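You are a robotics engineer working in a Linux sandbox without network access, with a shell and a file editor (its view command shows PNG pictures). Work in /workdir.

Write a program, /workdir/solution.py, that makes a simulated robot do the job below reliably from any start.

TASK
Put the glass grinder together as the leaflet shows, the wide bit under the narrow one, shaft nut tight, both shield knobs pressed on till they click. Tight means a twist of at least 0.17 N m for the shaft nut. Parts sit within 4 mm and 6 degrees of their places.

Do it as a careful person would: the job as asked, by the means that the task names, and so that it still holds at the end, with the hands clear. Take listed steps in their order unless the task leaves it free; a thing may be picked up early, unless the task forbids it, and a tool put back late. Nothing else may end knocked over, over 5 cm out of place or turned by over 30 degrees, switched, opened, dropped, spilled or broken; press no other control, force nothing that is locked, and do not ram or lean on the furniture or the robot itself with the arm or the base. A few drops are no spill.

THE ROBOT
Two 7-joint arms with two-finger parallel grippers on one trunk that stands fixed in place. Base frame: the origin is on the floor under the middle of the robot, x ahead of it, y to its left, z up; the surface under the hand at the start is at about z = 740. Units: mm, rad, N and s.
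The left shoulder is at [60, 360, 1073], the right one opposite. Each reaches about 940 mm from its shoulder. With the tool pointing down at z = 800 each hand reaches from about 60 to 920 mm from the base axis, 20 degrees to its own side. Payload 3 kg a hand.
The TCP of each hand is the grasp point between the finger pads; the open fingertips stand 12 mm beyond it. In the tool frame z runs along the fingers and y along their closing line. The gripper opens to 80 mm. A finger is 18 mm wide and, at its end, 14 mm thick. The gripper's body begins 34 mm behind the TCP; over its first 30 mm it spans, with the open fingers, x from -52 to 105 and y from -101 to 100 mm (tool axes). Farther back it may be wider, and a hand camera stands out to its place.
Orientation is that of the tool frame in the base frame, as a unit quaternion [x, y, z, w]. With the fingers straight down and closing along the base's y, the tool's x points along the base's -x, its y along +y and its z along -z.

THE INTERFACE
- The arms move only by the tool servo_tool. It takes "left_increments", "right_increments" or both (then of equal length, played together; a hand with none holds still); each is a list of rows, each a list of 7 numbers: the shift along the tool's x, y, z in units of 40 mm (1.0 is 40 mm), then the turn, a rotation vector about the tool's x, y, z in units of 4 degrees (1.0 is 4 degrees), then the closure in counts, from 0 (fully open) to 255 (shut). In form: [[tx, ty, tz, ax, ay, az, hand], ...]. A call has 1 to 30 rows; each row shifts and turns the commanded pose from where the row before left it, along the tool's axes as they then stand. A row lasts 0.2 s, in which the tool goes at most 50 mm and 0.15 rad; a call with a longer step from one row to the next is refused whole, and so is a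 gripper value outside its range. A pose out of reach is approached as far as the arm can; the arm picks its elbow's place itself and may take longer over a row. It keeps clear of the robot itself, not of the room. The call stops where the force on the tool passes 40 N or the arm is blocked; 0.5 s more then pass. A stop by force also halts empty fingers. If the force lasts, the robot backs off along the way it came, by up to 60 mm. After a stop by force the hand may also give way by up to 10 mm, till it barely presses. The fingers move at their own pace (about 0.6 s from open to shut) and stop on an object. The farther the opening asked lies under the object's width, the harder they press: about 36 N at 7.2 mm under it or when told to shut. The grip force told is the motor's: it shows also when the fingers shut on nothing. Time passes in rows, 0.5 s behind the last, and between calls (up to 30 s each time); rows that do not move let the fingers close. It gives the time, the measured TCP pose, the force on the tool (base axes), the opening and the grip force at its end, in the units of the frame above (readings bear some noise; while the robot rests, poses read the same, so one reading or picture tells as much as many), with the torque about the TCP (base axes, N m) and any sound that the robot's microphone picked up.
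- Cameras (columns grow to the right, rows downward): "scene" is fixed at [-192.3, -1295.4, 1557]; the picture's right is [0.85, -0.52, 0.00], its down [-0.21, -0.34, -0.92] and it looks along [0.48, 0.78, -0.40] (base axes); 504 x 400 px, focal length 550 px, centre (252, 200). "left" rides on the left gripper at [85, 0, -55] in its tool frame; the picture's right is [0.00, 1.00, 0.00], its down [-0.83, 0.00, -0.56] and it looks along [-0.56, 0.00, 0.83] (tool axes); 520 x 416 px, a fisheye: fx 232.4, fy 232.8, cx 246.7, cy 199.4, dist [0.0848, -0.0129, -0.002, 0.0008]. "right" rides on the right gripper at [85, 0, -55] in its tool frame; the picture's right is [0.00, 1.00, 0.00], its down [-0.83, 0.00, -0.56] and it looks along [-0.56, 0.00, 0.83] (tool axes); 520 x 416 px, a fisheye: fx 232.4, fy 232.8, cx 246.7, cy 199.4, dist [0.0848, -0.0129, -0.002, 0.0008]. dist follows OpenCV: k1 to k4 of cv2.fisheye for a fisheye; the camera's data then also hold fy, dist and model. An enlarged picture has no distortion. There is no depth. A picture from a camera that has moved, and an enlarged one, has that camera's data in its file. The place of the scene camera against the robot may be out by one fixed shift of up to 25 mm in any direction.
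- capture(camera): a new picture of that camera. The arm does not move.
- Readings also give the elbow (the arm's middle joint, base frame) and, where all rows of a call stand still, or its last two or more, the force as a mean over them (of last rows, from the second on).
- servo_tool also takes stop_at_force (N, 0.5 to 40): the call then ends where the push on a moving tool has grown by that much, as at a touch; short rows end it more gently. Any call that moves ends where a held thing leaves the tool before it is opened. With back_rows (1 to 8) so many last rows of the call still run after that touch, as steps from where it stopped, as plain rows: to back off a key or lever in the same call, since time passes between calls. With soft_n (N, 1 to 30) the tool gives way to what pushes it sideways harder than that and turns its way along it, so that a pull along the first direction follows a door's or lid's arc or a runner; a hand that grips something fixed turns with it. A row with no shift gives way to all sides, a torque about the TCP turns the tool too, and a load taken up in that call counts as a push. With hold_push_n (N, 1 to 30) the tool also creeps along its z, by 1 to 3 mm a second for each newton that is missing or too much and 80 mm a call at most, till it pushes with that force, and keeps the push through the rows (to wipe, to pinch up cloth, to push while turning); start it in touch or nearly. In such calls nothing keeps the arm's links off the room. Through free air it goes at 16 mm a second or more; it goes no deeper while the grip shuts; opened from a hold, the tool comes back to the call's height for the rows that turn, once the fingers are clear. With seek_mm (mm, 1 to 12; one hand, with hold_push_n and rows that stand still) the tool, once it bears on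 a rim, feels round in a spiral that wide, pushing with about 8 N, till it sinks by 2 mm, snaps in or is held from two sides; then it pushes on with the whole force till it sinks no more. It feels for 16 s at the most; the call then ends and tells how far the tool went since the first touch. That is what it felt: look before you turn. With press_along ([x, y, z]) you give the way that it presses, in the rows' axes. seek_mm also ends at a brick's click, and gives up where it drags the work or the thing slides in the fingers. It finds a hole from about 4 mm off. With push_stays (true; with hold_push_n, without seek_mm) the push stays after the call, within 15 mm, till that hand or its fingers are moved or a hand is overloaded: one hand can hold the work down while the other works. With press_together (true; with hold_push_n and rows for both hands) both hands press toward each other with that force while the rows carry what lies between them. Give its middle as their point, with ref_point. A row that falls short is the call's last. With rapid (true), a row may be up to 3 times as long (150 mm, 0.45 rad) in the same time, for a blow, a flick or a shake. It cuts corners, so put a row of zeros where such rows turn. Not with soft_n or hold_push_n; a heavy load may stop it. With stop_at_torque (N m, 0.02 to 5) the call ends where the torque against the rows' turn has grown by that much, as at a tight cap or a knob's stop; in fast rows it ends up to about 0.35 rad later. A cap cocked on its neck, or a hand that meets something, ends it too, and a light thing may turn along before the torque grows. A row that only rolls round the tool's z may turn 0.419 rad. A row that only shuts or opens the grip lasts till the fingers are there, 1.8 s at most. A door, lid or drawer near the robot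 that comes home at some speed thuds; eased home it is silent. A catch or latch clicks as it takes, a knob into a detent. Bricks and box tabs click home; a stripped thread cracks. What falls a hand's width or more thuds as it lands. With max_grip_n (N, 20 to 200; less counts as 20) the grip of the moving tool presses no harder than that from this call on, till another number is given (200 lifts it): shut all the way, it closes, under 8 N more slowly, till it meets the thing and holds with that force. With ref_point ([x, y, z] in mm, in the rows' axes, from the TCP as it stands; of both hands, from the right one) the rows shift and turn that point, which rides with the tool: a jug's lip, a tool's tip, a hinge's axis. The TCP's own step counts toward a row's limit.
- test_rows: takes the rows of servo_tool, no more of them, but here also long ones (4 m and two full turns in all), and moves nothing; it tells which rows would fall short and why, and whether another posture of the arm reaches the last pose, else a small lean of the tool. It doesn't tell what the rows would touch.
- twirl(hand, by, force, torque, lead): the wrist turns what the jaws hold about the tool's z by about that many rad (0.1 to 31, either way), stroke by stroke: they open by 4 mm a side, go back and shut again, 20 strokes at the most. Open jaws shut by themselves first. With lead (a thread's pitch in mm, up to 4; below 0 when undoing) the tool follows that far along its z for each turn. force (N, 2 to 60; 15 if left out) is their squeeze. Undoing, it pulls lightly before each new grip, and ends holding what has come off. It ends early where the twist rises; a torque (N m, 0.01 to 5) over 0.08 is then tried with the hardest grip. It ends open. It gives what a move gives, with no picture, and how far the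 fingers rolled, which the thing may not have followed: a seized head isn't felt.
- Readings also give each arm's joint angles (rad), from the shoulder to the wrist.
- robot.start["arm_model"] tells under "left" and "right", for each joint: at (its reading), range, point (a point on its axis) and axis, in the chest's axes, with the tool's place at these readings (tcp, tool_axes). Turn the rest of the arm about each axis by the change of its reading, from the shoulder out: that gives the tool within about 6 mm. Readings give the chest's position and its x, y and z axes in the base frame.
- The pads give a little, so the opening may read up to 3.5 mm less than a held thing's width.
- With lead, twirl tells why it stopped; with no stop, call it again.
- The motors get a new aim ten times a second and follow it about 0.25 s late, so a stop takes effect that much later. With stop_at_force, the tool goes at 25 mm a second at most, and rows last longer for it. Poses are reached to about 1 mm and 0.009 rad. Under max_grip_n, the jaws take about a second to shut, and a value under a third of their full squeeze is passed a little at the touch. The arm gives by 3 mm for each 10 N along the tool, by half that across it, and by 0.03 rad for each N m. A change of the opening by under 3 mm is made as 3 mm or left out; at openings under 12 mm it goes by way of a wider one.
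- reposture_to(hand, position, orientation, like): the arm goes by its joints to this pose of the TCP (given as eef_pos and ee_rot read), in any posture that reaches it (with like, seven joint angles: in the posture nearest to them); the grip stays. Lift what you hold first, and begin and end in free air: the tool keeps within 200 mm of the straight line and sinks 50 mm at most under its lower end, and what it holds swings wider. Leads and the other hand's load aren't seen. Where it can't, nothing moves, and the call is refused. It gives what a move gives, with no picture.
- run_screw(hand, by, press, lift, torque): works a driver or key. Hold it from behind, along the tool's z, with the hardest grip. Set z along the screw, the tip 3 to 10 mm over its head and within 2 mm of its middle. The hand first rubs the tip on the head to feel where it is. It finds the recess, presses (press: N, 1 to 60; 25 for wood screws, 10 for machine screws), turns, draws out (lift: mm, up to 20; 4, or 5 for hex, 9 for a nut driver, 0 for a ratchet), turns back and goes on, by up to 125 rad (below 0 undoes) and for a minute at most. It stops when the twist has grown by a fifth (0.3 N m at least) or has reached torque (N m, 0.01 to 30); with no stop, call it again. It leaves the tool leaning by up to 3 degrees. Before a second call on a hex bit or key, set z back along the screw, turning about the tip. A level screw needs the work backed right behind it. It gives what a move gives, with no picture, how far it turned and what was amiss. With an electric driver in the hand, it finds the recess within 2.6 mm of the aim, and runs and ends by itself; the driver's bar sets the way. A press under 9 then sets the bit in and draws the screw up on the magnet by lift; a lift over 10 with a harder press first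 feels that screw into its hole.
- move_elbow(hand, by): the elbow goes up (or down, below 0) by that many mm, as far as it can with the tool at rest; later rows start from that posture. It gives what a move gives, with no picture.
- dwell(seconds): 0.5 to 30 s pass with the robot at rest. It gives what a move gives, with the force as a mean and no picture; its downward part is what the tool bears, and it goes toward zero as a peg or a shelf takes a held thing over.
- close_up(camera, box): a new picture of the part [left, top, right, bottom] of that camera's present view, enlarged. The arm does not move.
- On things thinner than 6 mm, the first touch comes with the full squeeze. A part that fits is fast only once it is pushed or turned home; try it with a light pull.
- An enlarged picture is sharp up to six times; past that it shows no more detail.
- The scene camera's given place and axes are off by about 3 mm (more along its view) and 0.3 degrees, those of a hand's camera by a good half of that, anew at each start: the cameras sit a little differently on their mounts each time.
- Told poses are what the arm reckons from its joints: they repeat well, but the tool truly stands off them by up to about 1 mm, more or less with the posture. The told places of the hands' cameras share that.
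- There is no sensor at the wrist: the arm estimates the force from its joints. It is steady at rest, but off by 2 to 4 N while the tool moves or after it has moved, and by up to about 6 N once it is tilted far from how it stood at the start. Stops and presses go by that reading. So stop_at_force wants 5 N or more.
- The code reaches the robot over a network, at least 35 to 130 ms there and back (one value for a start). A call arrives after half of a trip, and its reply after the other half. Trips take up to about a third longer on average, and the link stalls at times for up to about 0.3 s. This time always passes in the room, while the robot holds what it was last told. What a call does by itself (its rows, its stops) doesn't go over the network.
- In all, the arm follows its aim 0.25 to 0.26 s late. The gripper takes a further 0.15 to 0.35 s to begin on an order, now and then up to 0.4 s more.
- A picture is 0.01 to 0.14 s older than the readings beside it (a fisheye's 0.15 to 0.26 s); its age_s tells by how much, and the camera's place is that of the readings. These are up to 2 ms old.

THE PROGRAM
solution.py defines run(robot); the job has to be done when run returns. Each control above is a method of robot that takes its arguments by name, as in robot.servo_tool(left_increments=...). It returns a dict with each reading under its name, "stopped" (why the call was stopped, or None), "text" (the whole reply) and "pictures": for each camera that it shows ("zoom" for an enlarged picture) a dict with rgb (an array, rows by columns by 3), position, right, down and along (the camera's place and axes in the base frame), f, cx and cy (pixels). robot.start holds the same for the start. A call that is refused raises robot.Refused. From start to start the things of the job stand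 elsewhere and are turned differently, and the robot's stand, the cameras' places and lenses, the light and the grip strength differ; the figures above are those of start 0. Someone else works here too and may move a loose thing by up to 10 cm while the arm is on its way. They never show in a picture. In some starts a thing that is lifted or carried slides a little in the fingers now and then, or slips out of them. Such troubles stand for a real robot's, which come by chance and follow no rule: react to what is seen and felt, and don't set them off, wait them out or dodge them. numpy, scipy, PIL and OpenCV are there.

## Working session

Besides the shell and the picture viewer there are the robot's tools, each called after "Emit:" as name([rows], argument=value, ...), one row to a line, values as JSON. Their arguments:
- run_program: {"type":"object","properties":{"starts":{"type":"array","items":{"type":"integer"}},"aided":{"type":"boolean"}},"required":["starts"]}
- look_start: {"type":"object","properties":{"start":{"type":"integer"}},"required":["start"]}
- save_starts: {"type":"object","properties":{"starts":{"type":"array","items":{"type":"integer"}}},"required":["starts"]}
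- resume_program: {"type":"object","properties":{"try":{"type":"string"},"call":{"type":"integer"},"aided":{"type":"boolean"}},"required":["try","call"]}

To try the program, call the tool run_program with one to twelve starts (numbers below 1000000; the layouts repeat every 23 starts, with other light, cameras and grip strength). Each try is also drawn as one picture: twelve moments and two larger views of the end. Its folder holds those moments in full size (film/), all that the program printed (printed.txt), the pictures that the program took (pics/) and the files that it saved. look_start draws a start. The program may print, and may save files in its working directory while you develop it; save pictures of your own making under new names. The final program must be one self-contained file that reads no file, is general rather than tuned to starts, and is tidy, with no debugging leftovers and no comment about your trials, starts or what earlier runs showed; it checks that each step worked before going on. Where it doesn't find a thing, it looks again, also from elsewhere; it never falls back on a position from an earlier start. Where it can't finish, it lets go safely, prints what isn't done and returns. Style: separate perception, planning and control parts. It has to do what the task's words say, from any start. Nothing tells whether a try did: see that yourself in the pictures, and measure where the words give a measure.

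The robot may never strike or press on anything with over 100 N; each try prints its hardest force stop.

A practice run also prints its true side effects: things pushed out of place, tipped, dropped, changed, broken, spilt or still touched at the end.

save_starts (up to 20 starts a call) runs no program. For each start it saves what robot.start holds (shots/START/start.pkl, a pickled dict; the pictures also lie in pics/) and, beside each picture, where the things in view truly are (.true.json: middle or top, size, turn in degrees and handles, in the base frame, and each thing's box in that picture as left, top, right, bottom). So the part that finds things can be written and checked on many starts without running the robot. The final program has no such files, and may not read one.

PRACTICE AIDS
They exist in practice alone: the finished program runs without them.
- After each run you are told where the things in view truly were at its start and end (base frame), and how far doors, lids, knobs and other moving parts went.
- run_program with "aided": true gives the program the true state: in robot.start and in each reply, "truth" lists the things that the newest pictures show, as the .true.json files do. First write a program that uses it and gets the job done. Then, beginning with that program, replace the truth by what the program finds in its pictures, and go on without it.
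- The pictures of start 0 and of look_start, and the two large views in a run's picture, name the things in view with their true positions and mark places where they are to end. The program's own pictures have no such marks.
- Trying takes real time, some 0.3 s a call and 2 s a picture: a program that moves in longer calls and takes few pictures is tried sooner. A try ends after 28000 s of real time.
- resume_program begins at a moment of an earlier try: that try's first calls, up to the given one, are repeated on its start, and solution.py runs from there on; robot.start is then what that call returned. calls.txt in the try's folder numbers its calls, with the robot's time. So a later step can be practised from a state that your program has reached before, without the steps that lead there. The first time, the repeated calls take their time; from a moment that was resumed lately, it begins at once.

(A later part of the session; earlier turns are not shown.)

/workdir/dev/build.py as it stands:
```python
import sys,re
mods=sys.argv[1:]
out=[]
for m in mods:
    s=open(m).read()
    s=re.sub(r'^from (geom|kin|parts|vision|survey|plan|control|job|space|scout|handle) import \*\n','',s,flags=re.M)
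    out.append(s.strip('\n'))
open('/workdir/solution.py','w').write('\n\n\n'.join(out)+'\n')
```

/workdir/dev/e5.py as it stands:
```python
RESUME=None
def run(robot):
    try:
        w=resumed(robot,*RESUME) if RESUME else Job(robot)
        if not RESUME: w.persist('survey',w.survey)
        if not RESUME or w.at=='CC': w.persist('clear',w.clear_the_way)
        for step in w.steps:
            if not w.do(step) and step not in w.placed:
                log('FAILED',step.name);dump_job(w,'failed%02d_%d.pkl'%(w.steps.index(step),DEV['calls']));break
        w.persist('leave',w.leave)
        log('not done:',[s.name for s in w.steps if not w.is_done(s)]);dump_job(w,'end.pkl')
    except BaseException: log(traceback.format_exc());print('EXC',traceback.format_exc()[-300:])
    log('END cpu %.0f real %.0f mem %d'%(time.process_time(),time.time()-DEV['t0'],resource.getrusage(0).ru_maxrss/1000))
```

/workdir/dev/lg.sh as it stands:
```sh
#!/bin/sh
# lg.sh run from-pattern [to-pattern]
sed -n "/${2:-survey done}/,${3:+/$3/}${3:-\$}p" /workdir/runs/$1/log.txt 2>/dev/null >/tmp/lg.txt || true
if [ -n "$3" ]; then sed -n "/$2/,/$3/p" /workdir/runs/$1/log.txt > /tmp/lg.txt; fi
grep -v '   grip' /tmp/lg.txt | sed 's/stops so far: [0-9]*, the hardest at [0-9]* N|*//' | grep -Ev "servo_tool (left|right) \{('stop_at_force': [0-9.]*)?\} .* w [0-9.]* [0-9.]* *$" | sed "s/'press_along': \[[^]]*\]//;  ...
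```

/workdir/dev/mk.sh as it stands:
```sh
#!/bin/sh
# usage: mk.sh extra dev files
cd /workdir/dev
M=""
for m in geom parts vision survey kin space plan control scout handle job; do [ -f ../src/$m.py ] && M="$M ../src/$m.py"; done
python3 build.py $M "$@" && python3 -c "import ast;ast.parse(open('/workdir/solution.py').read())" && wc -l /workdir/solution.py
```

Emit:
resume_program(try="044_start5", call=957, aided=true)

```text
start 5: the program ran to its end; ended at 1972 s after 141 calls; force stops 0; side effects: none; picture: runs/045_start5/film.png
truly, at the start (base frame, mm): grinder housing middle [695.0, 84.0, 815.0], turned 88.0 degrees; water tray middle [536.0, 354.0, 755.0], turned 152.0 degrees; work grid middle [731.0, 396.0, 748.0], turned -179.0 degrees; work grid middle [889.0, 374.0, 748.0], turned -111.0 degrees; shaft seal middle [466.0, 12.0, 744.0], turned 124.0 degrees; wide grinding bit middle [436.0, -113.0, 752.0], turned -100.0 degrees; narrow grinding bit middle [728.0, -135.0, 750.0], turned -131.0 degrees; wick sponge middle [682.0, -363.0, 761.0], turned -110.0 degrees; filler block middle [918.0, -209.0, 752.0], turned -28.0 degrees; straight fence middle [490.0, -279.0, 766.0], turned 153.0 degrees; wide splash guard middle [820.0, -306.0, 794.0], turned 1.0 degrees; narrow splash guard middle [818.0, -216.0, 794.0], turned 1.0 degrees; shield post middle [596.0, -249.0, 818.0], turned -100.0 degrees; narrow splash guard middle [819.0, -261.0, 794.0], turned 1.0 degrees; shield post middle [587.0, -303.0, 818.0], turned -100.0 degrees; eye shield middle [600.0, 603.0, 750.0], turned -173.0 degrees
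truly, at the end (base frame, mm): grinder housing middle [695.0, 83.0, 815.0], turned 88.0 degrees; water tray middle [700.0, 83.0, 825.0], turned 88.0 degrees; work grid middle [698.0, 38.0, 842.0], turned -92.0 degrees; work grid middle [702.0, 128.0, 842.0], turned 87.0 degrees; shaft seal middle [700.0, 83.0, 830.0], turned -171.0 degrees; wide grinding bit middle [700.0, 83.0, 846.0], turned -24.0 degrees; narrow grinding bit middle [700.0, 83.0, 868.0], turned -42.0 degrees; wick sponge middle [677.0, 84.0, 835.0], turned -92.0 degrees; filler block middle [722.0, 81.0, 826.0], turned 88.0 degrees; straight fence middle [490.0, -279.0, 766.0], turned 153.0 degrees; wide splash guard middle [820.0, -310.0, 794.0], turned 1.0 degrees; narrow splash guard middle [817.0, -216.0, 794.0], turned 1.0 degrees; shield post middle [596.0, -249.0, 818.0], turned -100.0 degrees; narrow splash guard middle [818.0, -261.0, 794.0], turned 1.0 degrees; shield post middle [587.0, -303.0, 818.0], turned -100.0 degrees; eye shield middle [600.0, 603.0, 750.0], turned -173.0 degrees
```

```bash
cd /workdir/dev; W=170 ./lg.sh 045_start5 drops | cut -c1-170 | head -50
```

```text
[185 c958 t0] drops []
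[185 c958 t0] ===== work grid state08_958.pkl cpu 1 real 1196
[205 c1027 t1857] examine work grid [740.4 374.8 743.5] yaw 20.2 tilt 174.0 err [1.4 -0.2 0.5] score 0.62 0.5s
[205 c1027 t1857] route work grid [740. 375. 744.] ('15.6', 'left', '[748. 378. 755.] yaw -70 lean 2', 'handover') 2.4s
[206 c1031 t1864] near work grid [740.1 374.9 743.3] yaw 20.1 tilt 173.4 err [1.1 -0.1 0.3] d [-0.4 0.1 -0.2 -0. -0.6 -0.1] s 0.79 [205]
[207 c1045 t1881] held work grid d(tool) [0.4 0.6 0.3 -1.6 -0.3 -0.1] err [0.7 -0.1 0.8] [206]
[207 c1045 t1881] route work grid [740. 375. 790.] ('5.6', 'left', '[747. 377. 802.] yaw -70 lean 2', 'handover') 0.7s
[208 c1052 t1894] held work grid d(tool) [-0. -0. 0. -0. 0.1 -0.1] err [-0. 0.8 0.7] [207]
[209 c1058 t1906] refit work grid [591.4 3.1 1030.8] yaw 1.5 tilt 96.9 err [-0.6 1.1 -0.2] d [-0.5 0.4 -0.9 -1. -0.3 0.3] s 0.45 [208]
[210 c1072 t1924] held work grid d(tool) [-0. 0.1 -0.3 -0.1 -0.7 -0.3] err [0.4 0.1 -0.3] [209]
[210 c1072 t1924] route work grid [591. 2. 1031.] ('0.4', 'right', '[605. -15. 1080.] yaw 130 lean 86', 'direct [673. 171. 855.] yaw 177 lean 15')
[211 c1079 t1941] group housing d [1. 0.9 0.5 -0. 0.1 0.1] err [0.2 0.4 0.5] s 0.76 [210]
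[212 c1080 t1941] held work grid d(tool) [0. -0.1 -0.8 -0.5 0.8 -0.5] err [0.7 -0.4 -0.9] [211]
[213 c1084 t1947] held work grid d(tool) [-0.2 -0.1 -0.6 0.2 -0.3 0.2] err [0.3 0.3 -0.1] [212]
[213 c1084 t1947] group housing d [-0. 0. -0.2 -0. 0. 0. ] err [0.2 0.4 0.4] s 0.73 [210, 212]
[213 c1084 t1947] refit water tray [699.8 82.5 825.5] yaw 87.6 tilt 0.0 err [-0.2 -0.5 0.5] d [0.1 0.2 -0.1 0. 0. -0.2] s 0.32 [210, 212]
[213 c1089 t1954] lowered, left -1.3
[215 c1096 t1964] SEATED [0.1 0.4] s 0.75 TRUE off [0. 0. -0.] tilt 0 [213, 214]
[215 c1099 t1972] not done: ['fence', 'wide guard', 'narrow guard', 'narrow guard', 'shield post', 'shield post', 'eye shield', 'shield knob', 'shield knob']
[215 c1099 t1972] END cpu 7 real 1145 mem 190
```

```bash
cd /workdir/dev; ./mk.sh log.py e5.py; rm -rf src_046; cp -r ../src src_046
```

```text
3308 /workdir/solution.py
```

Emit:
run_program(starts=[23,27,28,31,35,37,40,41], aided=true)

```text
start 23: the program ran to its end; ended at 2164 s after 1281 calls; force stops 0; side effects: none; picture: runs/046_start23/film.png
truly, at the start (base frame, mm): grinder housing middle [665.0, 190.0, 815.0], turned -1.0 degrees; water tray middle [565.0, 450.0, 755.0], turned 41.0 degrees; work grid middle [765.0, 392.0, 748.0], turned 8.0 degrees; work grid middle [780.0, 604.0, 748.0], turned -29.0 degrees; shaft seal middle [400.0, 170.0, 744.0], turned -33.0 degrees; wide grinding bit middle [585.0, -269.0, 752.0], turned 155.0 degrees; narrow grinding bit middle [544.0, -246.0, 750.0], turned 91.0 degrees; wick sponge middle [805.0, -13.0, 761.0], turned -162.0 degrees; filler block middle [744.0, -120.0, 752.0], turned 79.0 degrees; straight fence middle [700.0, 13.0, 759.0], turned -161.0 degrees; wide splash guard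 middle [855.0, -192.0, 794.0], turned 3.0 degrees; narrow splash guard middle [850.0, -102.0, 794.0], turned 3.0 degrees; shield post middle [673.0, -130.0, 818.0], turned -91.0 degrees; narrow splash guard middle [853.0, -147.0, 794.0], turned 3.0 degrees; shield post middle [672.0, -185.0, 818.0], turned -91.0 degrees; eye shield middle [563.0, 656.0, 750.0], turned -177.0 degrees
truly, at the end (base frame, mm): grinder housing middle [664.0, 190.0, 815.0], turned -1.0 degrees; water tray middle [664.0, 185.0, 825.0], turned -1.0 degrees; work grid middle [710.0, 184.0, 842.0], turned -1.0 degrees; work grid middle [619.0, 185.0, 842.0], turned 179.0 degrees; shaft seal middle [664.0, 185.0, 830.0], turned -56.0 degrees; wide grinding bit middle [664.0, 185.0, 846.0], turned -85.0 degrees; narrow grinding bit middle [664.0, 185.0, 868.0], turned 96.0 degrees; wick sponge middle [665.0, 208.0, 835.0], turned -1.0 degrees; filler block middle [665.0, 162.0, 826.0], turned -1.0 degrees; straight fence middle [663.0, 133.0, 851.0], turned 0.0 degrees; wide splash guard middle [665.0, 276.0, 853.0], turned -1.0 degrees; narrow splash guard middle [772.0, 233.0, 852.0], turned 89.0 degrees; shield post middle [771.0, 183.0, 874.0], turned -59.0 degrees; narrow splash guard middle [560.0, 237.0, 852.0], turned 89.0 degrees; shield post middle [557.0, 187.0, 874.0], turned -61.0 degrees; eye shield middle [664.0, 185.0, 935.0], turned 179.0 degrees
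shaft nut: the shaft nut is not where it was
work grid: the work grid is not in the fingers
fence: the fence is not in the fingers
eye shield: the eye shield has slid in the fingers

start 27: the program ran to its end; ended at 1928 s after 1157 calls; force stops 1, the hardest at 40 N; side effects: none; picture: runs/046_start27/film.png
truly, at the start (base frame, mm): grinder housing middle [704.0, 195.0, 815.0], turned -94.0 degrees; water tray middle [537.0, 438.0, 755.0], turned 95.0 degrees; work grid middle [715.0, 426.0, 748.0], turned 15.0 degrees; work grid middle [887.0, 535.0, 748.0], turned 22.0 degrees; shaft seal middle [465.0, 71.0, 744.0], turned -35.0 degrees; wide grinding bit middle [765.0, -15.0, 752.0], turned -8.0 degrees; narrow grinding bit middle [665.0, -87.0, 764.0], turned -158.0 degrees; wick sponge middle [527.0, 115.0, 761.0], turned -41.0 degrees; filler block middle [471.0, -175.0, 752.0], turned 131.0 degrees; straight fence middle [682.0, -254.0, 752.0], turned 3.0 degrees; wide splash guard middle [841.0, -214.0, 794.0], turned 4.0 degrees; narrow splash guard middle [835.0, -125.0, 794.0], turned 4.0 degrees; shield post middle [686.0, -128.0, 818.0], turned -89.0 degrees; narrow splash guard middle [838.0, -169.0, 794.0], turned 4.0 degrees; shield post middle [687.0, -183.0, 818.0], turned -89.0 degrees; eye shield middle [559.0, 656.0, 750.0], turned -28.0 degrees
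truly, at the end (base frame, mm): grinder housing middle [703.0, 195.0, 815.0], turned -94.0 degrees; water tray middle [699.0, 196.0, 825.0], turned 86.0 degrees; work grid middle [702.0, 240.0, 842.0], turned 86.0 degrees; work grid middle [697.0, 151.0, 842.0], turned -94.0 degrees; shaft seal middle [699.0, 195.0, 830.0], turned 4.0 degrees; wide grinding bit middle [698.0, 196.0, 846.0], turned 19.0 degrees; narrow grinding bit middle [699.0, 196.0, 868.0], turned -25.0 degrees; wick sponge middle [722.0, 194.0, 835.0], turned 86.0 degrees; filler block middle [676.0, 197.0, 826.0], turned 86.0 degrees; straight fence middle [648.0, 199.0, 843.0], turned 87.0 degrees; wide splash guard middle [790.0, 189.0, 852.0], turned 86.0 degrees; narrow splash guard middle [755.0, 297.0, 852.0], turned -4.0 degrees; shield post middle [706.0, 303.0, 874.0], turned 59.0 degrees; narrow splash guard middle [741.0, 88.0, 852.0], turned -4.0 degrees; shield post middle [691.0, 89.0, 874.0], turned 28.0 degrees; eye shield middle [700.0, 196.0, 935.0], turned -94.0 degrees
wide bit: the wide bit is not where it was
eye shield: the housing is not where it was

start 28: the program ran to its end; ended at 2141 s after 1314 calls; force stops 0; side effects: none; picture: runs/046_start28/film.png
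truly, at the start (base frame, mm): grinder housing middle [695.0, 83.0, 815.0], turned 88.0 degrees; water tray middle [536.0, 354.0, 755.0], turned 152.0 degrees; work grid middle [731.0, 395.0, 748.0], turned -179.0 degrees; work grid middle [889.0, 373.0, 748.0], turned -111.0 degrees; shaft seal middle [466.0, 12.0, 744.0], turned 124.0 degrees; wide grinding bit middle [436.0, -114.0, 752.0], turned -100.0 degrees; narrow grinding bit middle [728.0, -135.0, 750.0], turned -131.0 degrees; wick sponge middle [682.0, -363.0, 761.0], turned -110.0 degrees; filler block middle [918.0, -209.0, 752.0], turned -28.0 degrees; straight fence middle [490.0, -280.0, 766.0], turned 153.0 degrees; wide splash guard middle [819.0, -306.0, 794.0], turned 1.0 degrees; narrow splash guard middle [818.0, -216.0, 794.0], turned 1.0 degrees; shield post middle [596.0, -250.0, 818.0], turned -100.0 degrees; narrow splash guard middle [819.0, -261.0, 794.0], turned 1.0 degrees; shield post middle [587.0, -304.0, 818.0], turned -100.0 degrees; eye shield middle [600.0, 602.0, 750.0], turned -173.0 degrees
truly, at the end (base frame, mm): grinder housing middle [695.0, 83.0, 815.0], turned 88.0 degrees; water tray middle [700.0, 84.0, 825.0], turned -92.0 degrees; work grid middle [699.0, 38.0, 842.0], turned -92.0 degrees; work grid middle [702.0, 129.0, 842.0], turned 88.0 degrees; shaft seal middle [700.0, 83.0, 830.0], turned 139.0 degrees; wide grinding bit middle [700.0, 83.0, 846.0], turned 111.0 degrees; narrow grinding bit middle [700.0, 83.0, 868.0], turned -115.0 degrees; wick sponge middle [678.0, 85.0, 835.0], turned -92.0 degrees; filler block middle [723.0, 83.0, 826.0], turned 87.0 degrees; straight fence middle [753.0, 82.0, 843.0], turned 88.0 degrees; wide splash guard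 middle [613.0, 87.0, 852.0], turned 88.0 degrees; narrow splash guard middle [655.0, 188.0, 852.0], turned -2.0 degrees; shield post middle [696.0, -24.0, 874.0], turned -17.0 degrees; narrow splash guard middle [647.0, -20.0, 852.0], turned -2.0 degrees; shield post middle [704.0, 190.0, 874.0], turned 28.0 degrees; eye shield middle [701.0, 83.0, 935.0], turned 88.0 degrees
water tray: the water tray is not in the fingers
water tray: the water tray has slid in the fingers
shaft seal: the shaft seal is not in the fingers
shaft nut: the shaft nut is not in the fingers

start 31: the program ran to its end; ended at 1221 s after 721 calls; force stops 0; side effects: none; picture: runs/046_start31/film.png
truly, at the start (base frame, mm): grinder housing middle [655.0, 130.0, 815.0], turned -90.0 degrees; water tray middle [577.0, 372.0, 755.0], turned -164.0 degrees; work grid middle [770.0, 437.0, 748.0], turned 7.0 degrees; work grid middle [927.0, 453.0, 748.0], turned -63.0 degrees; shaft seal middle [715.0, -7.0, 744.0], turned -55.0 degrees; wide grinding bit middle [785.0, 40.0, 752.0], turned 15.0 degrees; narrow grinding bit middle [489.0, -270.0, 750.0], turned 151.0 degrees; wick sponge middle [553.0, -5.0, 752.0], turned -175.0 degrees; filler block middle [549.0, -288.0, 748.0], turned 31.0 degrees; straight fence middle [614.0, -321.0, 752.0], turned 155.0 degrees; wide splash guard middle [824.0, -266.0, 794.0], turned -12.0 degrees; narrow splash guard middle [843.0, -178.0, 794.0], turned -12.0 degrees; shield post middle [675.0, -180.0, 818.0], turned -90.0 degrees; narrow splash guard middle [834.0, -222.0, 794.0], turned -12.0 degrees; shield post middle [675.0, -235.0, 818.0], turned -90.0 degrees; eye shield middle [639.0, 602.0, 750.0], turned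 -1.0 degrees
truly, at the end (base frame, mm): 
clear: no hand can move the wide bit
clear: no hand can move the wide bit
clear: no hand can move the wide bit
clear: no hand can move the wide bit
clear: no hand can move the wide bit
clear: no hand can move the wide bit
clear: no hand can move the wide bit
clear: no hand can move the wide bit
clear: no hand can move the wide bit
clear: no hand can move the wide bit
clear: no hand can move the wide bit
clear: no hand can move the wide bit
clear: no hand can move the wide bit
clear: no hand can move the wide bit
shaft seal: no hand can move the shaft seal
wide bit: no hand can move the wide bit
wide bit: no hand can move the wide bit
EXC ts)
  File "solution.py", line 3182, in call
    if time.time()-DEV['t0']>DEV.get('cap',5000) or DEV.get('mish',0)>DEV.get('most',16): raise DevCap('dev cap')
                                                                                          ^^^^^^^^^^^^^^^^^^^^^^^
<run_path>.DevCap: dev cap

start 35: the program ran to its end; ended at 5148 s after 3232 calls; force stops 0; side effects: none; picture: runs/046_start35/film.png
truly, at the start (base frame, mm): grinder housing middle [680.0, 298.0, 815.0], turned -3.0 degrees; water tray middle [520.0, 545.0, 755.0], turned 14.0 degrees; work grid middle [708.0, 499.0, 748.0], turned -13.0 degrees; work grid middle [901.0, 580.0, 748.0], turned -153.0 degrees; shaft seal middle [604.0, -12.0, 758.0], turned 84.0 degrees; wide grinding bit middle [728.0, 87.0, 752.0], turned -19.0 degrees; narrow grinding bit middle [522.0, 263.0, 750.0], turned -8.0 degrees; wick sponge middle [508.0, -92.0, 761.0], turned -127.0 degrees; filler block middle [653.0, -156.0, 752.0], turned 170.0 degrees; straight fence middle [878.0, -154.0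, 752.0], turned 18.0 degrees; wide splash guard middle [822.0, -85.0, 794.0], turned 6.0 degrees; narrow splash guard middle [812.0, 5.0, 794.0], turned 6.0 degrees; shield post middle [675.0, -30.0, 818.0], turned -90.0 degrees; narrow splash guard middle [817.0, -40.0, 794.0], turned 6.0 degrees; shield post middle [675.0, -85.0, 818.0], turned -90.0 degrees; eye shield middle [597.0, 755.0, 750.0], turned 164.0 degrees
truly, at the end (base frame, mm): grinder housing middle [680.0, 298.0, 815.0], turned -3.0 degrees; water tray middle [680.0, 293.0, 825.0], turned -3.0 degrees; work grid middle [708.0, 499.0, 748.0], turned -13.0 degrees; work grid middle [901.0, 580.0, 748.0], turned -153.0 degrees; shaft seal middle [682.0, 293.0, 890.0], turned 108.0 degrees; wide grinding bit middle [728.0, 87.0, 752.0], turned -19.0 degrees; narrow grinding bit middle [522.0, 263.0, 750.0], turned -8.0 degrees; wick sponge middle [508.0, -92.0, 761.0], turned -127.0 degrees; filler block middle [653.0, -156.0, 752.0], turned 170.0 degrees; straight fence middle [878.0, -154.0, 752.0], turned 18.0 degrees; wide splash guard middle [822.0, -85.0, 794.0], turned 6.0 degrees; narrow splash guard middle [812.0, 5.0, 794.0], turned 6.0 degrees; shield post middle [675.0, -30.0, 818.0], turned -90.0 degrees; narrow splash guard middle [817.0, -40.0, 794.0], turned 6.0 degrees; shield post middle [675.0, -85.0, 818.0], turned -90.0 degrees; eye shield middle [597.0, 755.0, 750.0], turned 164.0 degrees
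shaft seal: the shaft seal is not in its seat
shaft seal: the shaft seal is nowhere to be seen
shaft seal: the shaft seal is nowhere to be seen
shaft seal: the shaft seal is nowhere to be seen
shaft seal: the shaft seal is nowhere to be seen
shaft seal: the shaft seal is nowhere to be seen
shaft seal: the shaft seal is nowhere to be seen
shaft seal: the shaft seal is nowhere to be seen
shaft seal: the shaft seal is nowhere to be seen
shaft seal: the shaft seal is nowhere to be seen
shaft seal: the shaft seal is nowhere to be seen
shaft seal: the shaft seal is nowhere to be seen
shaft seal: the shaft seal is nowhere to be seen

start 37: the program ran to its end; ended at 1783 s after 1080 calls; force stops 0; side effects: none; picture: runs/046_start37/film.png
truly, at the start (base frame, mm): grinder housing middle [625.0, 191.0, 815.0], turned 91.0 degrees; water tray middle [565.0, 461.0, 755.0], turned -84.0 degrees; work grid middle [726.0, 422.0, 748.0], turned 5.0 degrees; work grid middle [822.0, 580.0, 748.0], turned -74.0 degrees; shaft seal middle [427.0, -55.0, 744.0], turned -139.0 degrees; wide grinding bit middle [841.0, -249.0, 752.0], turned -167.0 degrees; narrow grinding bit middle [509.0, -144.0, 750.0], turned 135.0 degrees; wick sponge middle [485.0, 10.0, 761.0], turned 99.0 degrees; filler block middle [770.0, 210.0, 752.0], turned 20.0 degrees; straight fence middle [745.0, 2.0, 746.0], turned -95.0 degrees; wide splash guard middle [821.0, -186.0, 794.0], turned -5.0 degrees; narrow splash guard middle [829.0, -97.0, 794.0], turned -5.0 degrees; shield post middle [689.0, -120.0, 818.0], turned -90.0 degrees; narrow splash guard middle [825.0, -141.0, 794.0], turned -5.0 degrees; shield post middle [689.0, -175.0, 818.0], turned -90.0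 degrees; eye shield middle [564.0, 659.0, 750.0], turned -16.0 degrees
truly, at the end (base frame, mm): grinder housing middle [625.0, 191.0, 815.0], turned 91.0 degrees; water tray middle [629.0, 192.0, 825.0], turned -89.0 degrees; work grid middle [630.0, 147.0, 842.0], turned -89.0 degrees; work grid middle [628.0, 236.0, 842.0], turned 91.0 degrees; shaft seal middle [630.0, 191.0, 830.0], turned -54.0 degrees; wide grinding bit middle [629.0, 191.0, 846.0], turned 125.0 degrees; narrow grinding bit middle [629.0, 191.0, 868.0], turned 174.0 degrees; wick sponge middle [607.0, 191.0, 835.0], turned 91.0 degrees; filler block middle [652.0, 192.0, 826.0], turned 91.0 degrees; straight fence middle [681.0, 193.0, 843.0], turned 91.0 degrees; wide splash guard middle [542.0, 190.0, 852.0], turned 91.0 degrees; narrow splash guard middle [578.0, 298.0, 852.0], turned 1.0 degrees; shield post middle [629.0, 298.0, 874.0], turned -60.0 degrees; narrow splash guard middle [581.0, 87.0, 853.0], turned 1.0 degrees; shield post middle [631.0, 84.0, 874.0], turned -135.0 degrees; eye shield middle [630.0, 192.0, 935.0], turned -89.0 degrees

start 40: the program ran to its end; ended at 2076 s after 1257 calls; force stops 1, the hardest at 40 N; side effects: none; picture: runs/046_start40/film.png
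truly, at the start (base frame, mm): grinder housing middle [679.0, 235.0, 815.0], turned 159.0 degrees; water tray middle [555.0, 496.0, 755.0], turned 173.0 degrees; work grid middle [762.0, 470.0, 748.0], turned -6.0 degrees; work grid middle [901.0, 636.0, 748.0], turned -176.0 degrees; shaft seal middle [625.0, -316.0, 744.0], turned 41.0 degrees; wide grinding bit middle [486.0, -201.0, 752.0], turned -168.0 degrees; narrow grinding bit middle [624.0, -229.0, 750.0], turned -26.0 degrees; wick sponge middle [737.0, 27.0, 761.0], turned -9.0 degrees; filler block middle [531.0, 11.0, 766.0], turned 37.0 degrees; straight fence middle [492.0, 138.0, 752.0], turned 72.0 degrees; wide splash guard middle [842.0, -195.0, 794.0], turned -14.0 degrees; narrow splash guard middle [863.0, -108.0, 794.0], turned -14.0 degrees; shield post middle [675.0, -130.0, 818.0], turned -90.0 degrees; narrow splash guard middle [852.0, -152.0, 794.0], turned -14.0 degrees; shield post middle [675.0, -185.0, 818.0], turned -90.0 degrees; eye shield middle [606.0, 648.0, 750.0], turned -174.0 degrees
truly, at the end (base frame, mm): grinder housing middle [679.0, 235.0, 815.0], turned 159.0 degrees; water tray middle [680.0, 239.0, 825.0], turned 159.0 degrees; work grid middle [722.0, 223.0, 842.0], turned -21.0 degrees; work grid middle [638.0, 256.0, 842.0], turned 159.0 degrees; shaft seal middle [681.0, 239.0, 830.0], turned 89.0 degrees; wide grinding bit middle [681.0, 239.0, 846.0], turned 91.0 degrees; narrow grinding bit middle [681.0, 239.0, 868.0], turned 17.0 degrees; wick sponge middle [672.0, 218.0, 835.0], turned -21.0 degrees; filler block middle [689.0, 260.0, 826.0], turned 158.0 degrees; straight fence middle [698.0, 289.0, 843.0], turned 159.0 degrees; wide splash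 guard middle [649.0, 156.0, 853.0], turned -21.0 degrees; narrow splash guard middle [567.0, 229.0, 852.0], turned 69.0 degrees; shield post middle [781.0, 200.0, 874.0], turned -36.0 degrees; narrow splash guard middle [761.0, 155.0, 852.0], turned 69.0 degrees; shield post middle [581.0, 278.0, 874.0], turned 87.0 degrees; eye shield middle [681.0, 239.0, 935.0], turned 159.0 degrees
narrow bit: the narrow bit is not in the fingers
work grid: the work grid is not in the fingers
eye shield: the eye shield does not go into its seat

start 41: the program ran to its end; ended at 2018 s after 1249 calls; force stops 0; side effects: none; picture: runs/046_start41/film.png
truly, at the start (base frame, mm): grinder housing middle [664.0, 184.0, 815.0], turned -88.0 degrees; water tray middle [565.0, 447.0, 755.0], turned -11.0 degrees; work grid middle [768.0, 468.0, 748.0], turned 20.0 degrees; work grid middle [850.0, 673.0, 748.0], turned 176.0 degrees; shaft seal middle [571.0, 31.0, 751.0], turned -173.0 degrees; wide grinding bit middle [527.0, -163.0, 766.0], turned -94.0 degrees; narrow grinding bit middle [614.0, -238.0, 750.0], turned 68.0 degrees; wick sponge middle [516.0, 122.0, 761.0], turned -24.0 degrees; filler block middle [492.0, 18.0, 752.0], turned 34.0 degrees; straight fence middle [747.0, 13.0, 754.0], turned -159.0 degrees; wide splash guard middle [873.0, -192.0, 794.0], turned 15.0 degrees; narrow splash guard middle [850.0, -105.0, 794.0], turned 15.0 degrees; shield post middle [675.0, -130.0, 818.0], turned -90.0 degrees; narrow splash guard middle [862.0, -149.0, 794.0], turned 15.0 degrees; shield post middle [675.0, -185.0, 818.0], turned -90.0 degrees; eye shield middle [477.0, 629.0, 750.0], turned 11.0 degrees
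truly, at the end (base frame, mm): grinder housing middle [663.0, 184.0, 815.0], turned -88.0 degrees; water tray middle [659.0, 185.0, 825.0], turned -88.0 degrees; work grid middle [658.0, 230.0, 842.0], turned 92.0 degrees; work grid middle [660.0, 139.0, 842.0], turned -89.0 degrees; shaft seal middle [659.0, 184.0, 830.0], turned 142.0 degrees; wide grinding bit middle [659.0, 184.0, 846.0], turned -120.0 degrees; narrow grinding bit middle [658.0, 184.0, 868.0], turned -3.0 degrees; wick sponge middle [681.0, 186.0, 835.0], turned 92.0 degrees; filler block middle [637.0, 184.0, 826.0], turned 92.0 degrees; straight fence middle [607.0, 182.0, 843.0], turned -89.0 degrees; wide splash guard middle [751.0, 188.0, 852.0], turned 92.0 degrees; narrow splash guard middle [713.0, 79.0, 852.0], turned 2.0 degrees; shield post middle [655.0, 291.0, 874.0], turned 62.0 degrees; narrow splash guard middle [704.0, 293.0, 852.0], turned 2.0 degrees; shield post middle [662.0, 77.0, 874.0], turned -117.0 degrees; eye shield middle [659.0, 185.0, 935.0], turned -88.0 degrees
wide bit: the wide bit is not where it was
narrow guard: the narrow guard has slid in the fingers
```

```bash
cd /workdir/dev; W=190 ./lg.sh 046_start23 state09 state10; grep -h "examine fence" ../runs/046_start23/log.txt | head -3
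```

```text
[163 c808 t1421] ===== fence state09_808.pkl cpu 82 real 1106
[163 c808 t1421] route fence [700. 12. 760.] ('2.4', 'left', '[662. -1. 784.] yaw 19 lean 10', 'direct [620. 134. 860.] yaw -1 lean 0') 2.2s
[164 c813 t1430] near fence [699.9 12.5 760.1] yaw -161.1 tilt 10.4 err [-0.1 -0.5 1.1] d [-0. 0.2 -0.3 0.1 0.1 0.2] s 0.95 [163]
[165 c827 t1446] held fence d(tool) [0. 0.2 0. -0.6 0. -0.1] err [0.5 0.1 0.3] [164]
[165 c827 t1446] route fence [700. 13. 807.] ('0.0', 'left', '[661. -1. 831.] yaw 19 lean 11', 'direct [620. 134. 860.] yaw -1 lean 1')
[165 c828 t1448] left {} [660.7, -0.1, 885.1] F [-0.3, 0.9, 0.7] w 0.0 30.2 stop 6: the held thing left the tool
[165 c830 t1450] MISHAP the fence is not in the fingers
[168 c841 t1472] examine fence [661.1 41.1 755.3] yaw 43.7 tilt 78.5 err [-5.9 5.1 -1.7] score 0.58 9.4s
[168 c841 t1472] route fence [661. 41. 755.] ('8.1', 'left', '[641. 19. 772.] yaw -131 lean 38', 'handover') 2.4s
[169 c848 t1490] near fence [661.2 41. 755.5] yaw 44.1 tilt 78.5 err [-5.8 5. -1.5] d [0.1 -0.1 0.2 -0. 0. 0.4] s 0.73 [168]
[170 c862 t1506] held fence d(tool) [-0. -0.4 -0. 0.7 -0. -0.5] err [-6.7 5.2 -0.8] [169]
[170 c862 t1506] route fence [661. 41. 803.] ('4.2', 'left', '[641. 19. 820.] yaw -131 lean 38', 'handover') 0.8s
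[171 c870 t1521] held fence d(tool) [0. 0.2 0. -0. -0. 0. ] err [-3.5 4.5 -5.1] [170]
[172 c874 t1529] refit fence [592.4 0.5 1054.9] yaw -27.4 tilt 39.2 err [-3.6 4.5 -5.1] d [-0. -0. -0. 0.1 0.2 -0.8] s 0.77 [171]
[173 c883 t1542] held fence d(tool) [0. -0.1 0. 0.4 0. 0. ] err [-3.5 4.6 -5. ] [172]
[173 c883 t1542] route fence [593. 1. 1055.] ('0.9', 'right', '[623. -19. 1042.] yaw 147 lean 39', 'direct [627. 134. 855.] yaw -1 lean 0')
[174 c889 t1559] group housing d [-0.1 -0.8 0.6 -0.1 -0.1 -0.1] err [0.5 -0.7 0.6] s 0.68 [173]
[175 c890 t1559] held fence d(tool) [0. -0. 0. 0. 0. 0.] err [1.3 0.1 -7.6] [174]
[176 c895 t1571] held fence d(tool) [0.7 -0. -0.7 0. -0.4 0. ] err [0.5 0.1 -6.8] [175]
[177 c899 t1575] held fence d(tool) [0. -0. 0. 0.1 0. 0.1] err [0.1 0.2 -6.8] [176]
[177 c899 t1575] group housing d [-0.1 0.1 0.1 -0. -0. 0.1] err [0.4 -0.6 0.7] s 0.63 [173, 176]
[177 c899 t1575] refit work grid [618.9 185.1 843.1] yaw 178.9 tilt 0.2 err [-0.1 0.1 1.1] d [-0.6 -0.6 0. -0. -0. -0. ] s 0.72 [173, 176]
[177 c899 t1575] refit work grid [710. 184.3 843.3] yaw -1.6 tilt 0.1 err [-0. 0.3 1.3] d [0.3 0.4 0. 0. 0. -0.4] s 0.42 [173, 176]
[177 c907 t1585] lowered, left 0.2
[179 c915 t1596] SEATED [0.2 -0.3] s 0.87 TRUE off [0. -0. 8.] tilt 180 [177, 178]
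[179 c915 t1596] ===== wide guard state10_915.pkl cpu 99 real 1238
[43 c147 t221] examine fence [699.9  12.4 760.4] yaw -161.3 tilt 10.4 err [-0.1 -0.6  1.4] tr(yaw -161.0 tilt 10) score 0.87 3.7s
[168 c841 t1472] examine fence [661.1  41.1 755.3] yaw 43.7 tilt 78.5 err [-5.9  5.1 -1.7] tr(yaw -136.0 tilt 99) score 0.58 9.4s
```

```bash
cd /workdir/dev; python3 d2.py 046_start23 4 +400 165 166 167 168 169 171 177 178
```

```text
(no output)
```

View /tmp/m.png

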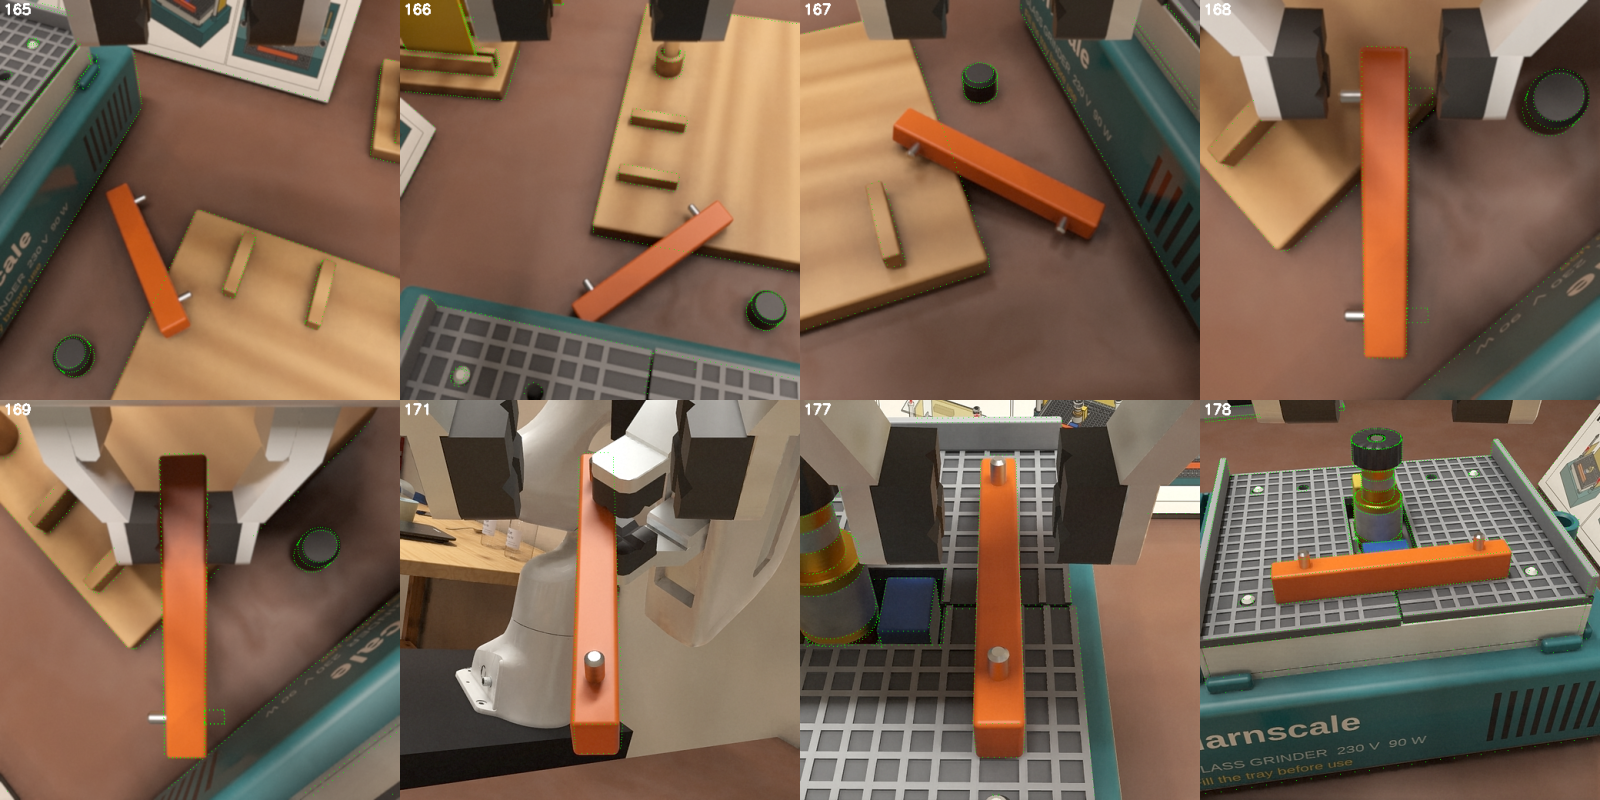

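```bash
cd /workdir/dev; sed -n '/^class Shape/,$p' ../src/geom.py; W=190 ./lg.sh 046_start35 state01 | head -32
```

```text
class Shape:
    """A rigid body of boxes and turned pieces: its edges for the cameras, its bulk for the planner."""

    def __init__(self, spacing, is_clear=False):
        self.spacing, self.is_clear = spacing, is_clear
        self.boxes = np.zeros((0, 2, 3))
        self.rods = np.zeros((0, 5))
        self.skin = np.zeros((0, 3))
        # Edge samples: point, tangent, the two face normals, radius, side of a round flank, weight.
        self.edges = np.zeros((0, 15))

    def _add_edges(self, points, tangent, first, second, radius=0.0, side=0.0, weight=1.0):
        rows = np.zeros((len(points), 15))
        rows[:, 0:3], rows[:, 3:6], rows[:, 6:9], rows[:, 9:12] = points, tangent, first, second
        rows[:, 12:] = radius, side, weight
        if weight > 0:
            self.edges = np.vstack([self.edges, rows])

    def line(self, a, b, first, second, radius=0.0, side=0.0, weight=1.0):
        """A straight edge between two faces with the given normals."""
        way = np.subtract(b, a)
        count = max(2, round(length(way) / self.spacing))
        points = a + np.outer((np.arange(count) + 0.5) / count, way)
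        self._add_edges(points, unit(way), first, second, radius, side, weight)
        return self

    def circle(self, radius, z, first=(0, 1), second=(-1, 0), at=(0, 0), weight=1.0):
        """A round edge between two faces, whose normals are given as (outward, upward)."""
        out = ring(max(12, round(2 * math.pi * radius / self.spacing)))
        self._add_edges(out * radius + (*at, z), np.cross(Z, out), out * first[0] + Z * first[1],
                        out * second[0] + Z * second[1], weight=weight)
        return self

    def box(self, xs, ys, zs, rounding=0.0, weight=1.0, foot=0.5):
        """A box between the given bounds; foot weighs the edges on which it stands."""
        bounds = np.sort(np.array([xs, ys, zs], float), axis=1).T
        self.boxes = np.vstack([self.boxes, [bounds]])
        for axis, si, sj in itertools.product(range(3), (0, 1), (0, 1)):
            i, j = (axis + 1) % 3, (axis + 2) % 3
            first, second = np.eye(3)[i] * (2 * si - 1), np.eye(3)[j] * (2 * sj - 1)
            a, b = ends = bounds.copy()
            ends[:, i], ends[:, j] = bounds[si, i], bounds[sj, j]
            self.skin = np.vstack([self.skin, np.linspace(a, b, math.ceil(length(b - a) / (2 * self.spacing)) + 1)])
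            inward, along = -rounding * (first + second), rounding * np.eye(3)[axis]
            share = foot if first[2] + second[2] < 0 else 1.0
            self.line(a + inward + along, b + inward - along, first, second, rounding, 0, weight * share)
        return self

    def turned(self, profile, at=(0, 0), weight=1.0, foot=0.5):
        """A body of revolution; the profile of (radius, z) runs outward, upward and then inward."""
        profile = np.array(profile, float)
        steps = np.diff(profile, axis=0)
        normals = unit(np.stack([steps[:, 1], -steps[:, 0]], 1))
        for k in range(1, len(profile) - 1):
            share = foot if profile[k, 1] == profile[:, 1].min() else 1.0
            if np.cross((*steps[k - 1], 0), (*steps[k], 0))[2] < 0:
                share *= 0.5
            self.circle(*profile[k], normals[k - 1], normals[k], at, weight * share)
        for (r0, z0), (r1, z1) in zip(profile[:-1], profile[1:]):
            if z1 <= z0:
                continue
            self.rods = np.vstack([self.rods, [*at, min(r0, r1), z0, z1]])
            for side in (-1, 1) if r0 == r1 else ():
                self.line((*at, z0), (*at, z1), 0, 0, r0, side, weight)
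            for radius, z in np.linspace((r0, z0), (r1, z1), math.ceil((z1 - z0) / (6 * self.spacing)) + 1):
                self.skin = np.vstack([self.skin, ring(16) * radius + (*at, z)])
        return self

    def joined(self, other, offset):
        """Adds another body, shifted."""
        self.boxes = np.vstack([self.boxes, other.boxes + offset])
        self.rods = np.vstack([self.rods, other.rods + (*offset[:2], 0, offset[2], offset[2])])
        self.skin = np.vstack([self.skin, other.skin + offset])
        self.edges = np.vstack([self.edges, other.edges + (*offset, *[0] * 12)])
        return self

    def bounds(self):
        return np.array([self.skin.min(0), self.skin.max(0)])

    def centre(self):
        return self.bounds.mean(0)

    def radius(self):
        return length(self.bounds[1] - self.bounds[0]) / 2

    def corners(self):
        """The corners of its convex hull."""
        return self.skin[ConvexHull(self.skin).vertices]

    def cases(self):
        """The bounds of its boxes and of its rods."""
        radii = self.rods[:, 2:3]
        low, high = (np.hstack([self.rods[:, :2] + side * radii, self.rods[:, end, None]]) for side, end in ((-1, 3), (1, 4)))
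        return np.vstack([self.boxes, np.stack([low, high], 1)])

    def pieces(self):
        """The eight corners of each of these cases."""
        picks = np.array(list(itertools.product((0, 1), repeat=3)))
        return self.cases[:, picks, np.arange(3)]

    def extent(self, pose):
        """The middle and the half sizes of an upright box around the body in a pose."""
        return np.array([carry(pose, self.centre), abs(pose[:3, :3]) @ (self.bounds[1] - self.centre)])

    def distance(self, points, margin=np.inf):
        """How far each point (own frame) is from the body, up to a margin; negative inside."""
        near = ((self.cases[:, 0] < points.max(0) + margin) & (self.cases[:, 1] > points.min(0) - margin)).all(1)
        boxes, rods = self.boxes[near[:len(self.boxes)]], self.rods[near[len(self.boxes):]]
        x, y, z = points.T[:, None]
        gaps, least = [], np.full(len(points), margin)
        if len(boxes):
            low, high = boxes.transpose(1, 2, 0)[..., None]
            gaps.append([np.maximum(low[k] - values, values - high[k]) for k, values in enumerate((x, y, z))])
        if len(rods):
            u, v, radius, low, high = rods.T[..., None]
            gaps.append([np.sqrt((x - u) ** 2 + (y - v) ** 2) - radius, np.maximum(low - z, z - high)])
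        for beyond in gaps:
            outside = np.sqrt(sum(np.maximum(each, 0) ** 2 for each in beyond))
            least = np.minimum(least, (outside + np.minimum(functools.reduce(np.maximum, beyond), 0)).min(0))
        return least

    def near(self, points, margin):
        """Those of the points (own frame) that lie within a margin of its bounds."""
        inside = abs(points - self.centre) < self.bounds[1] - self.centre + margin
        return points[inside[:, 0] & inside[:, 1] & inside[:, 2]]

    def crossings(self, starts, ways, near):
        """How far along each ray (own frame) it enters, and leaves, each of the chosen cases."""
        boxes, rods = self.boxes[near[:len(self.boxes)]], self.rods[near[len(self.boxes):]]
        start, way = starts.T[:, None], (ways.T + 1e-9)[:, None]
        if len(boxes):
            a, b = ((boxes[:, end].T[..., None] + inset - start) / way for end, inset in ((0, 0.45), (1, -0.45)))
            yield np.minimum(a, b).max(0), np.maximum(a, b).min(0)
        if len(rods):
            u, v, radius, low, high = rods.T[..., None]
            x, y, slope = start[0] - u, start[1] - v, way[0] ** 2 + way[1] ** 2
            middle = -(x * way[0] + y * way[1]) / slope
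            half = np.sqrt(np.maximum(middle ** 2 - (x * x + y * y - (radius - 0.3) ** 2) / slope, 0))
            a, b = (low - start[2]) / way[2], (high - start[2]) / way[2]
            yield np.maximum(middle - half, np.minimum(a, b)), np.minimum(middle + half, np.maximum(a, b))

    def hides(self, points, eye, lead=2.0):
        """For each point (own frame): does this body stand between it and the eye, the eye's own case left aside?"""
        hidden = np.zeros(len(points), bool)
        if not len(points):
            return hidden
        near = ((self.cases[:, 0] < np.maximum(points.max(0), eye))
                & (self.cases[:, 1] > np.minimum(points.min(0), eye))).all(1)
        rays = eye - points
        far = np.sqrt(dot(rays, rays))
        for enter, leave in self.crossings(points, rays / far[:, None], near):
            hidden |= (np.maximum(enter, lead) < np.minimum(leave, far - 28)).any(0)
        return hidden

    def tops(self, pose, points):
        """How far above each point the top of the body in a pose is; minus infinity beside it."""
        crossings = self.crossings(carry(inverse(pose), points), pose[2:3, :3], np.ones(len(self.cases), bool))
        return np.max([np.where(enter < leave, leave, -np.inf).max(0) for enter, leave in crossings], axis=0)

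    def squashed(self, axis, ratio):
        """Its edges alone, drawn together along an axis."""
        shape = Shape(self.spacing)
        shape.skin, shape.edges = self.skin, self.edges.copy()
        shape.edges[:, :3] -= (1 - ratio) * np.outer((self.edges[:, :3] - self.centre) @ axis, axis)
        shape.edges[:, 12] *= ratio
        return shape

    def outline(self, edges, eye):
        """Those of some edge samples that are in sight of the eye: points, outward ways, weights, which are contours."""
        look = unit(eye - edges[:, :3])
        first, second = dot(edges[:, 6:9], look), dot(edges[:, 9:12], look)
        facing = (edges[:, 13] != 0) | (np.maximum(first, second) > 0.05)
        edges, look, contour = edges[facing], look[facing], np.minimum(first, second)[facing] < 0.05
        point, tangent, ridge = edges[:, :3], edges[:, 3:6], unit(edges[:, 6:9] + edges[:, 9:12])
        radius, side, weight = edges[:, 12:].T
        sideways = cross(tangent, look)
        slant = np.sqrt(dot(sideways, sideways)) + 1e-9
        sideways /= slant[:, None]
        outward = sideways * np.where(side != 0, side, np.where(dot(sideways, ridge) < 0, -1, 1))[:, None]
        sine = np.minimum(radius / (slant * length(eye - self.centre)), 1)[:, None]
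        grazing = outward * np.sqrt(1 - sine ** 2) + cross(sideways, tangent) * sine
        point = point + radius[:, None] * np.where(contour[:, None], grazing, ridge)
        weight = weight * np.where(contour, 1.0, 0.6 / (1 + 2 * radius) ** 2) * np.minimum(3 * slant, 1)
        keep = np.flatnonzero(weight > 0.04)
        keep = keep[~self.hides(point[keep], eye)]
        return point[keep], outward[keep], weight[keep], contour[keep]


def clearance(shape, pose, other, other_pose, cap):
    """The gap between two bodies, up to cap; negative where they overlap."""
    relative = inverse(pose) @ other_pose
    least = cap
    for body, points in ((shape, carry(relative, other.skin)), (other, carry(inverse(relative), shape.skin))):
        points = body.near(points, max(least, 0.0))
        if len(points):
            least = min(least, body.distance(points, max(least, 0.0)).min())
    return least
[69 c261 t418] ===== shaft seal state01_261.pkl cpu 24 real 263
[69 c261 t418] route shaft seal [604. -12. 758.] ('3.6', 'left', '[604. -12. 769.] yaw -45 lean 0', 'direct [680. 293. 865.] yaw -123 lean 0') 0.5s
[70 c266 t426] near shaft seal [603.9 -11.8 758.7] yaw -0.0 tilt 0.4 err [-0.1 0.2 0.7] d [-0.2 0.1 0.4 -0.1 -0.1 0.1] s 0.90 [69]
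[71 c275 t437] held shaft seal d(tool) [0.7 0. 0.3 -0.2 -0.1 -0. ] err [-0.6 0.7 0.5] [70]
[71 c275 t437] route shaft seal [603. -11. 805.] ('0.1', 'left', '[604. -12. 817.] yaw -45 lean 0', 'direct [681. 293. 865.] yaw -3 lean 0')
[72 c278 t442] group housing d [0.4 0.1 1.4 -0. -0. 0.1] err [1. 0.1 1.4] s 0.79 [71]
[73 c279 t442] held shaft seal d(tool) [-0. -0. 0. -0. -0.1 -0. ] err [-0.7 0.2 0.9] [72]
[74 c283 t446] held shaft seal d(tool) [0. 0. -0. 0. -0. 0.] err [-0.4 0.3 1.1] [73]
[74 c283 t446] group housing d [0. 0.1 -0. -0. 0. 0. ] err [1. 0.3 1.4] s 0.77 [71, 73]
[74 c292 t455] left f7.0 [682.1, 293.2, 904.0] F [0.2, -0.1, 0.3] w 22.0 29.9 stop 4: force
[74 c292 t455] lowered, left 37.4
[74 c293 t458] left {push: 28, , 'seek_mm': 3} [684.0, 293.0, 897.7] F [-0.2, 0.6, 2.8] w 21.7 28.9 went: [1.3, 0.1, -5.3]|stop 2: sank
[74 c294 t464] left {push: 28, , 'seek_mm': 3} [683.6, 293.0, 897.4] F [0.6, -0.1, 1.9] w 21.7 28.9 went: [-0.4, 0.0, -0.3]|stop 2: sank
[76 c302 t475] SEATED [0.8 60.2] s 0.37 TRUE off [2. -0. 61.] tilt 31 [74, 75]
[78 c310 t492] SEATED [1.1 61.2] s 0.33 TRUE off [2. -0. 61.] tilt 31 [74, 75, 76, 77]
[78 c310 t492] regrip ('left', '[679. 295. 842.] yaw 133 lean 45') 3.2s
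[79 c315 t504] near shaft seal [681.7 293. 891.5] yaw -2.5 tilt 0.0 err [-0.3 0. 1.5] d [0.9 -0.3 -0.1 0. 0. -0. ] s 0.52 [78]
[79 c324 t514] left f7.0 [680.4, 294.8, 903.4] F [0.6, 0.4, 2.0] w 22.0 27.7 stop 2: force
[79 c324 t514] lowered, left 61.4
[79 c325 t521] left {push: 28, , 'seek_mm': 3} [680.3, 294.6, 902.0] F [2.9, -0.8, 1.2] w 22.0 27.3 went: [0.1, -0.3, -1.2]|stop 2: sank
[81 c332 t532] SEATED [1.5 59.8] s 0.36 TRUE off [2. -0. 61.] tilt 31 [79, 80]
[83 c338 t542] SEATED [1.2 59.8] s 0.27 TRUE off [2. -0. 61.] tilt 31 [79, 80, 81, 82]
[83 c338 t542] MISHAP the shaft seal is not in its seat
[85 c345 t552] SEATED [0.8 59.8] s 0.38 TRUE off [2. -0. 61.] tilt 31 [83, 84]
[88 c354 t566] examine shaft seal [681.9 295.6 819. ] yaw 18.3 tilt 0.1 err [-0.1 2.6 -71. ] score 0.08 2.5s
[90 c360 t575] examine shaft seal [690.1 218.6 821.3] yaw -103.9 tilt 90.0 err [8.1 -74.4 -68.7] score 0.11 1.1s
[98 c386 t615] examine shaft seal [619. 372. 823.1] yaw 68.7 tilt 89.8 err [-63. 79. -66.9] score 0.05 0.9s
[100 c392 t624] examine shaft seal [682.5 321.7 827.8] yaw -171.0 tilt 90.0 err [0.5 28.7 -62.2] score 0.05 1.0s
[102 c399 t637] examine shaft seal [612.6 244.5 825.9] yaw 142.3 tilt 89.9 err [-69.4 -48.5 -64.1] score 0.06 1.0s
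[102 c399 t637] NOT FOUND shaft seal
[122 c471 t738] examine shaft seal [635.9 373.5 824.5] yaw -91.5 tilt 90.0 err [-46.1 80.5 -65.5] score 0.08 1.2s
[124 c477 t747] examine shaft seal [577.8 376.8 820.3] yaw -18.4 tilt 73.2 err [-104.2 83.8 -69.7] score 0.05 0.9s
```

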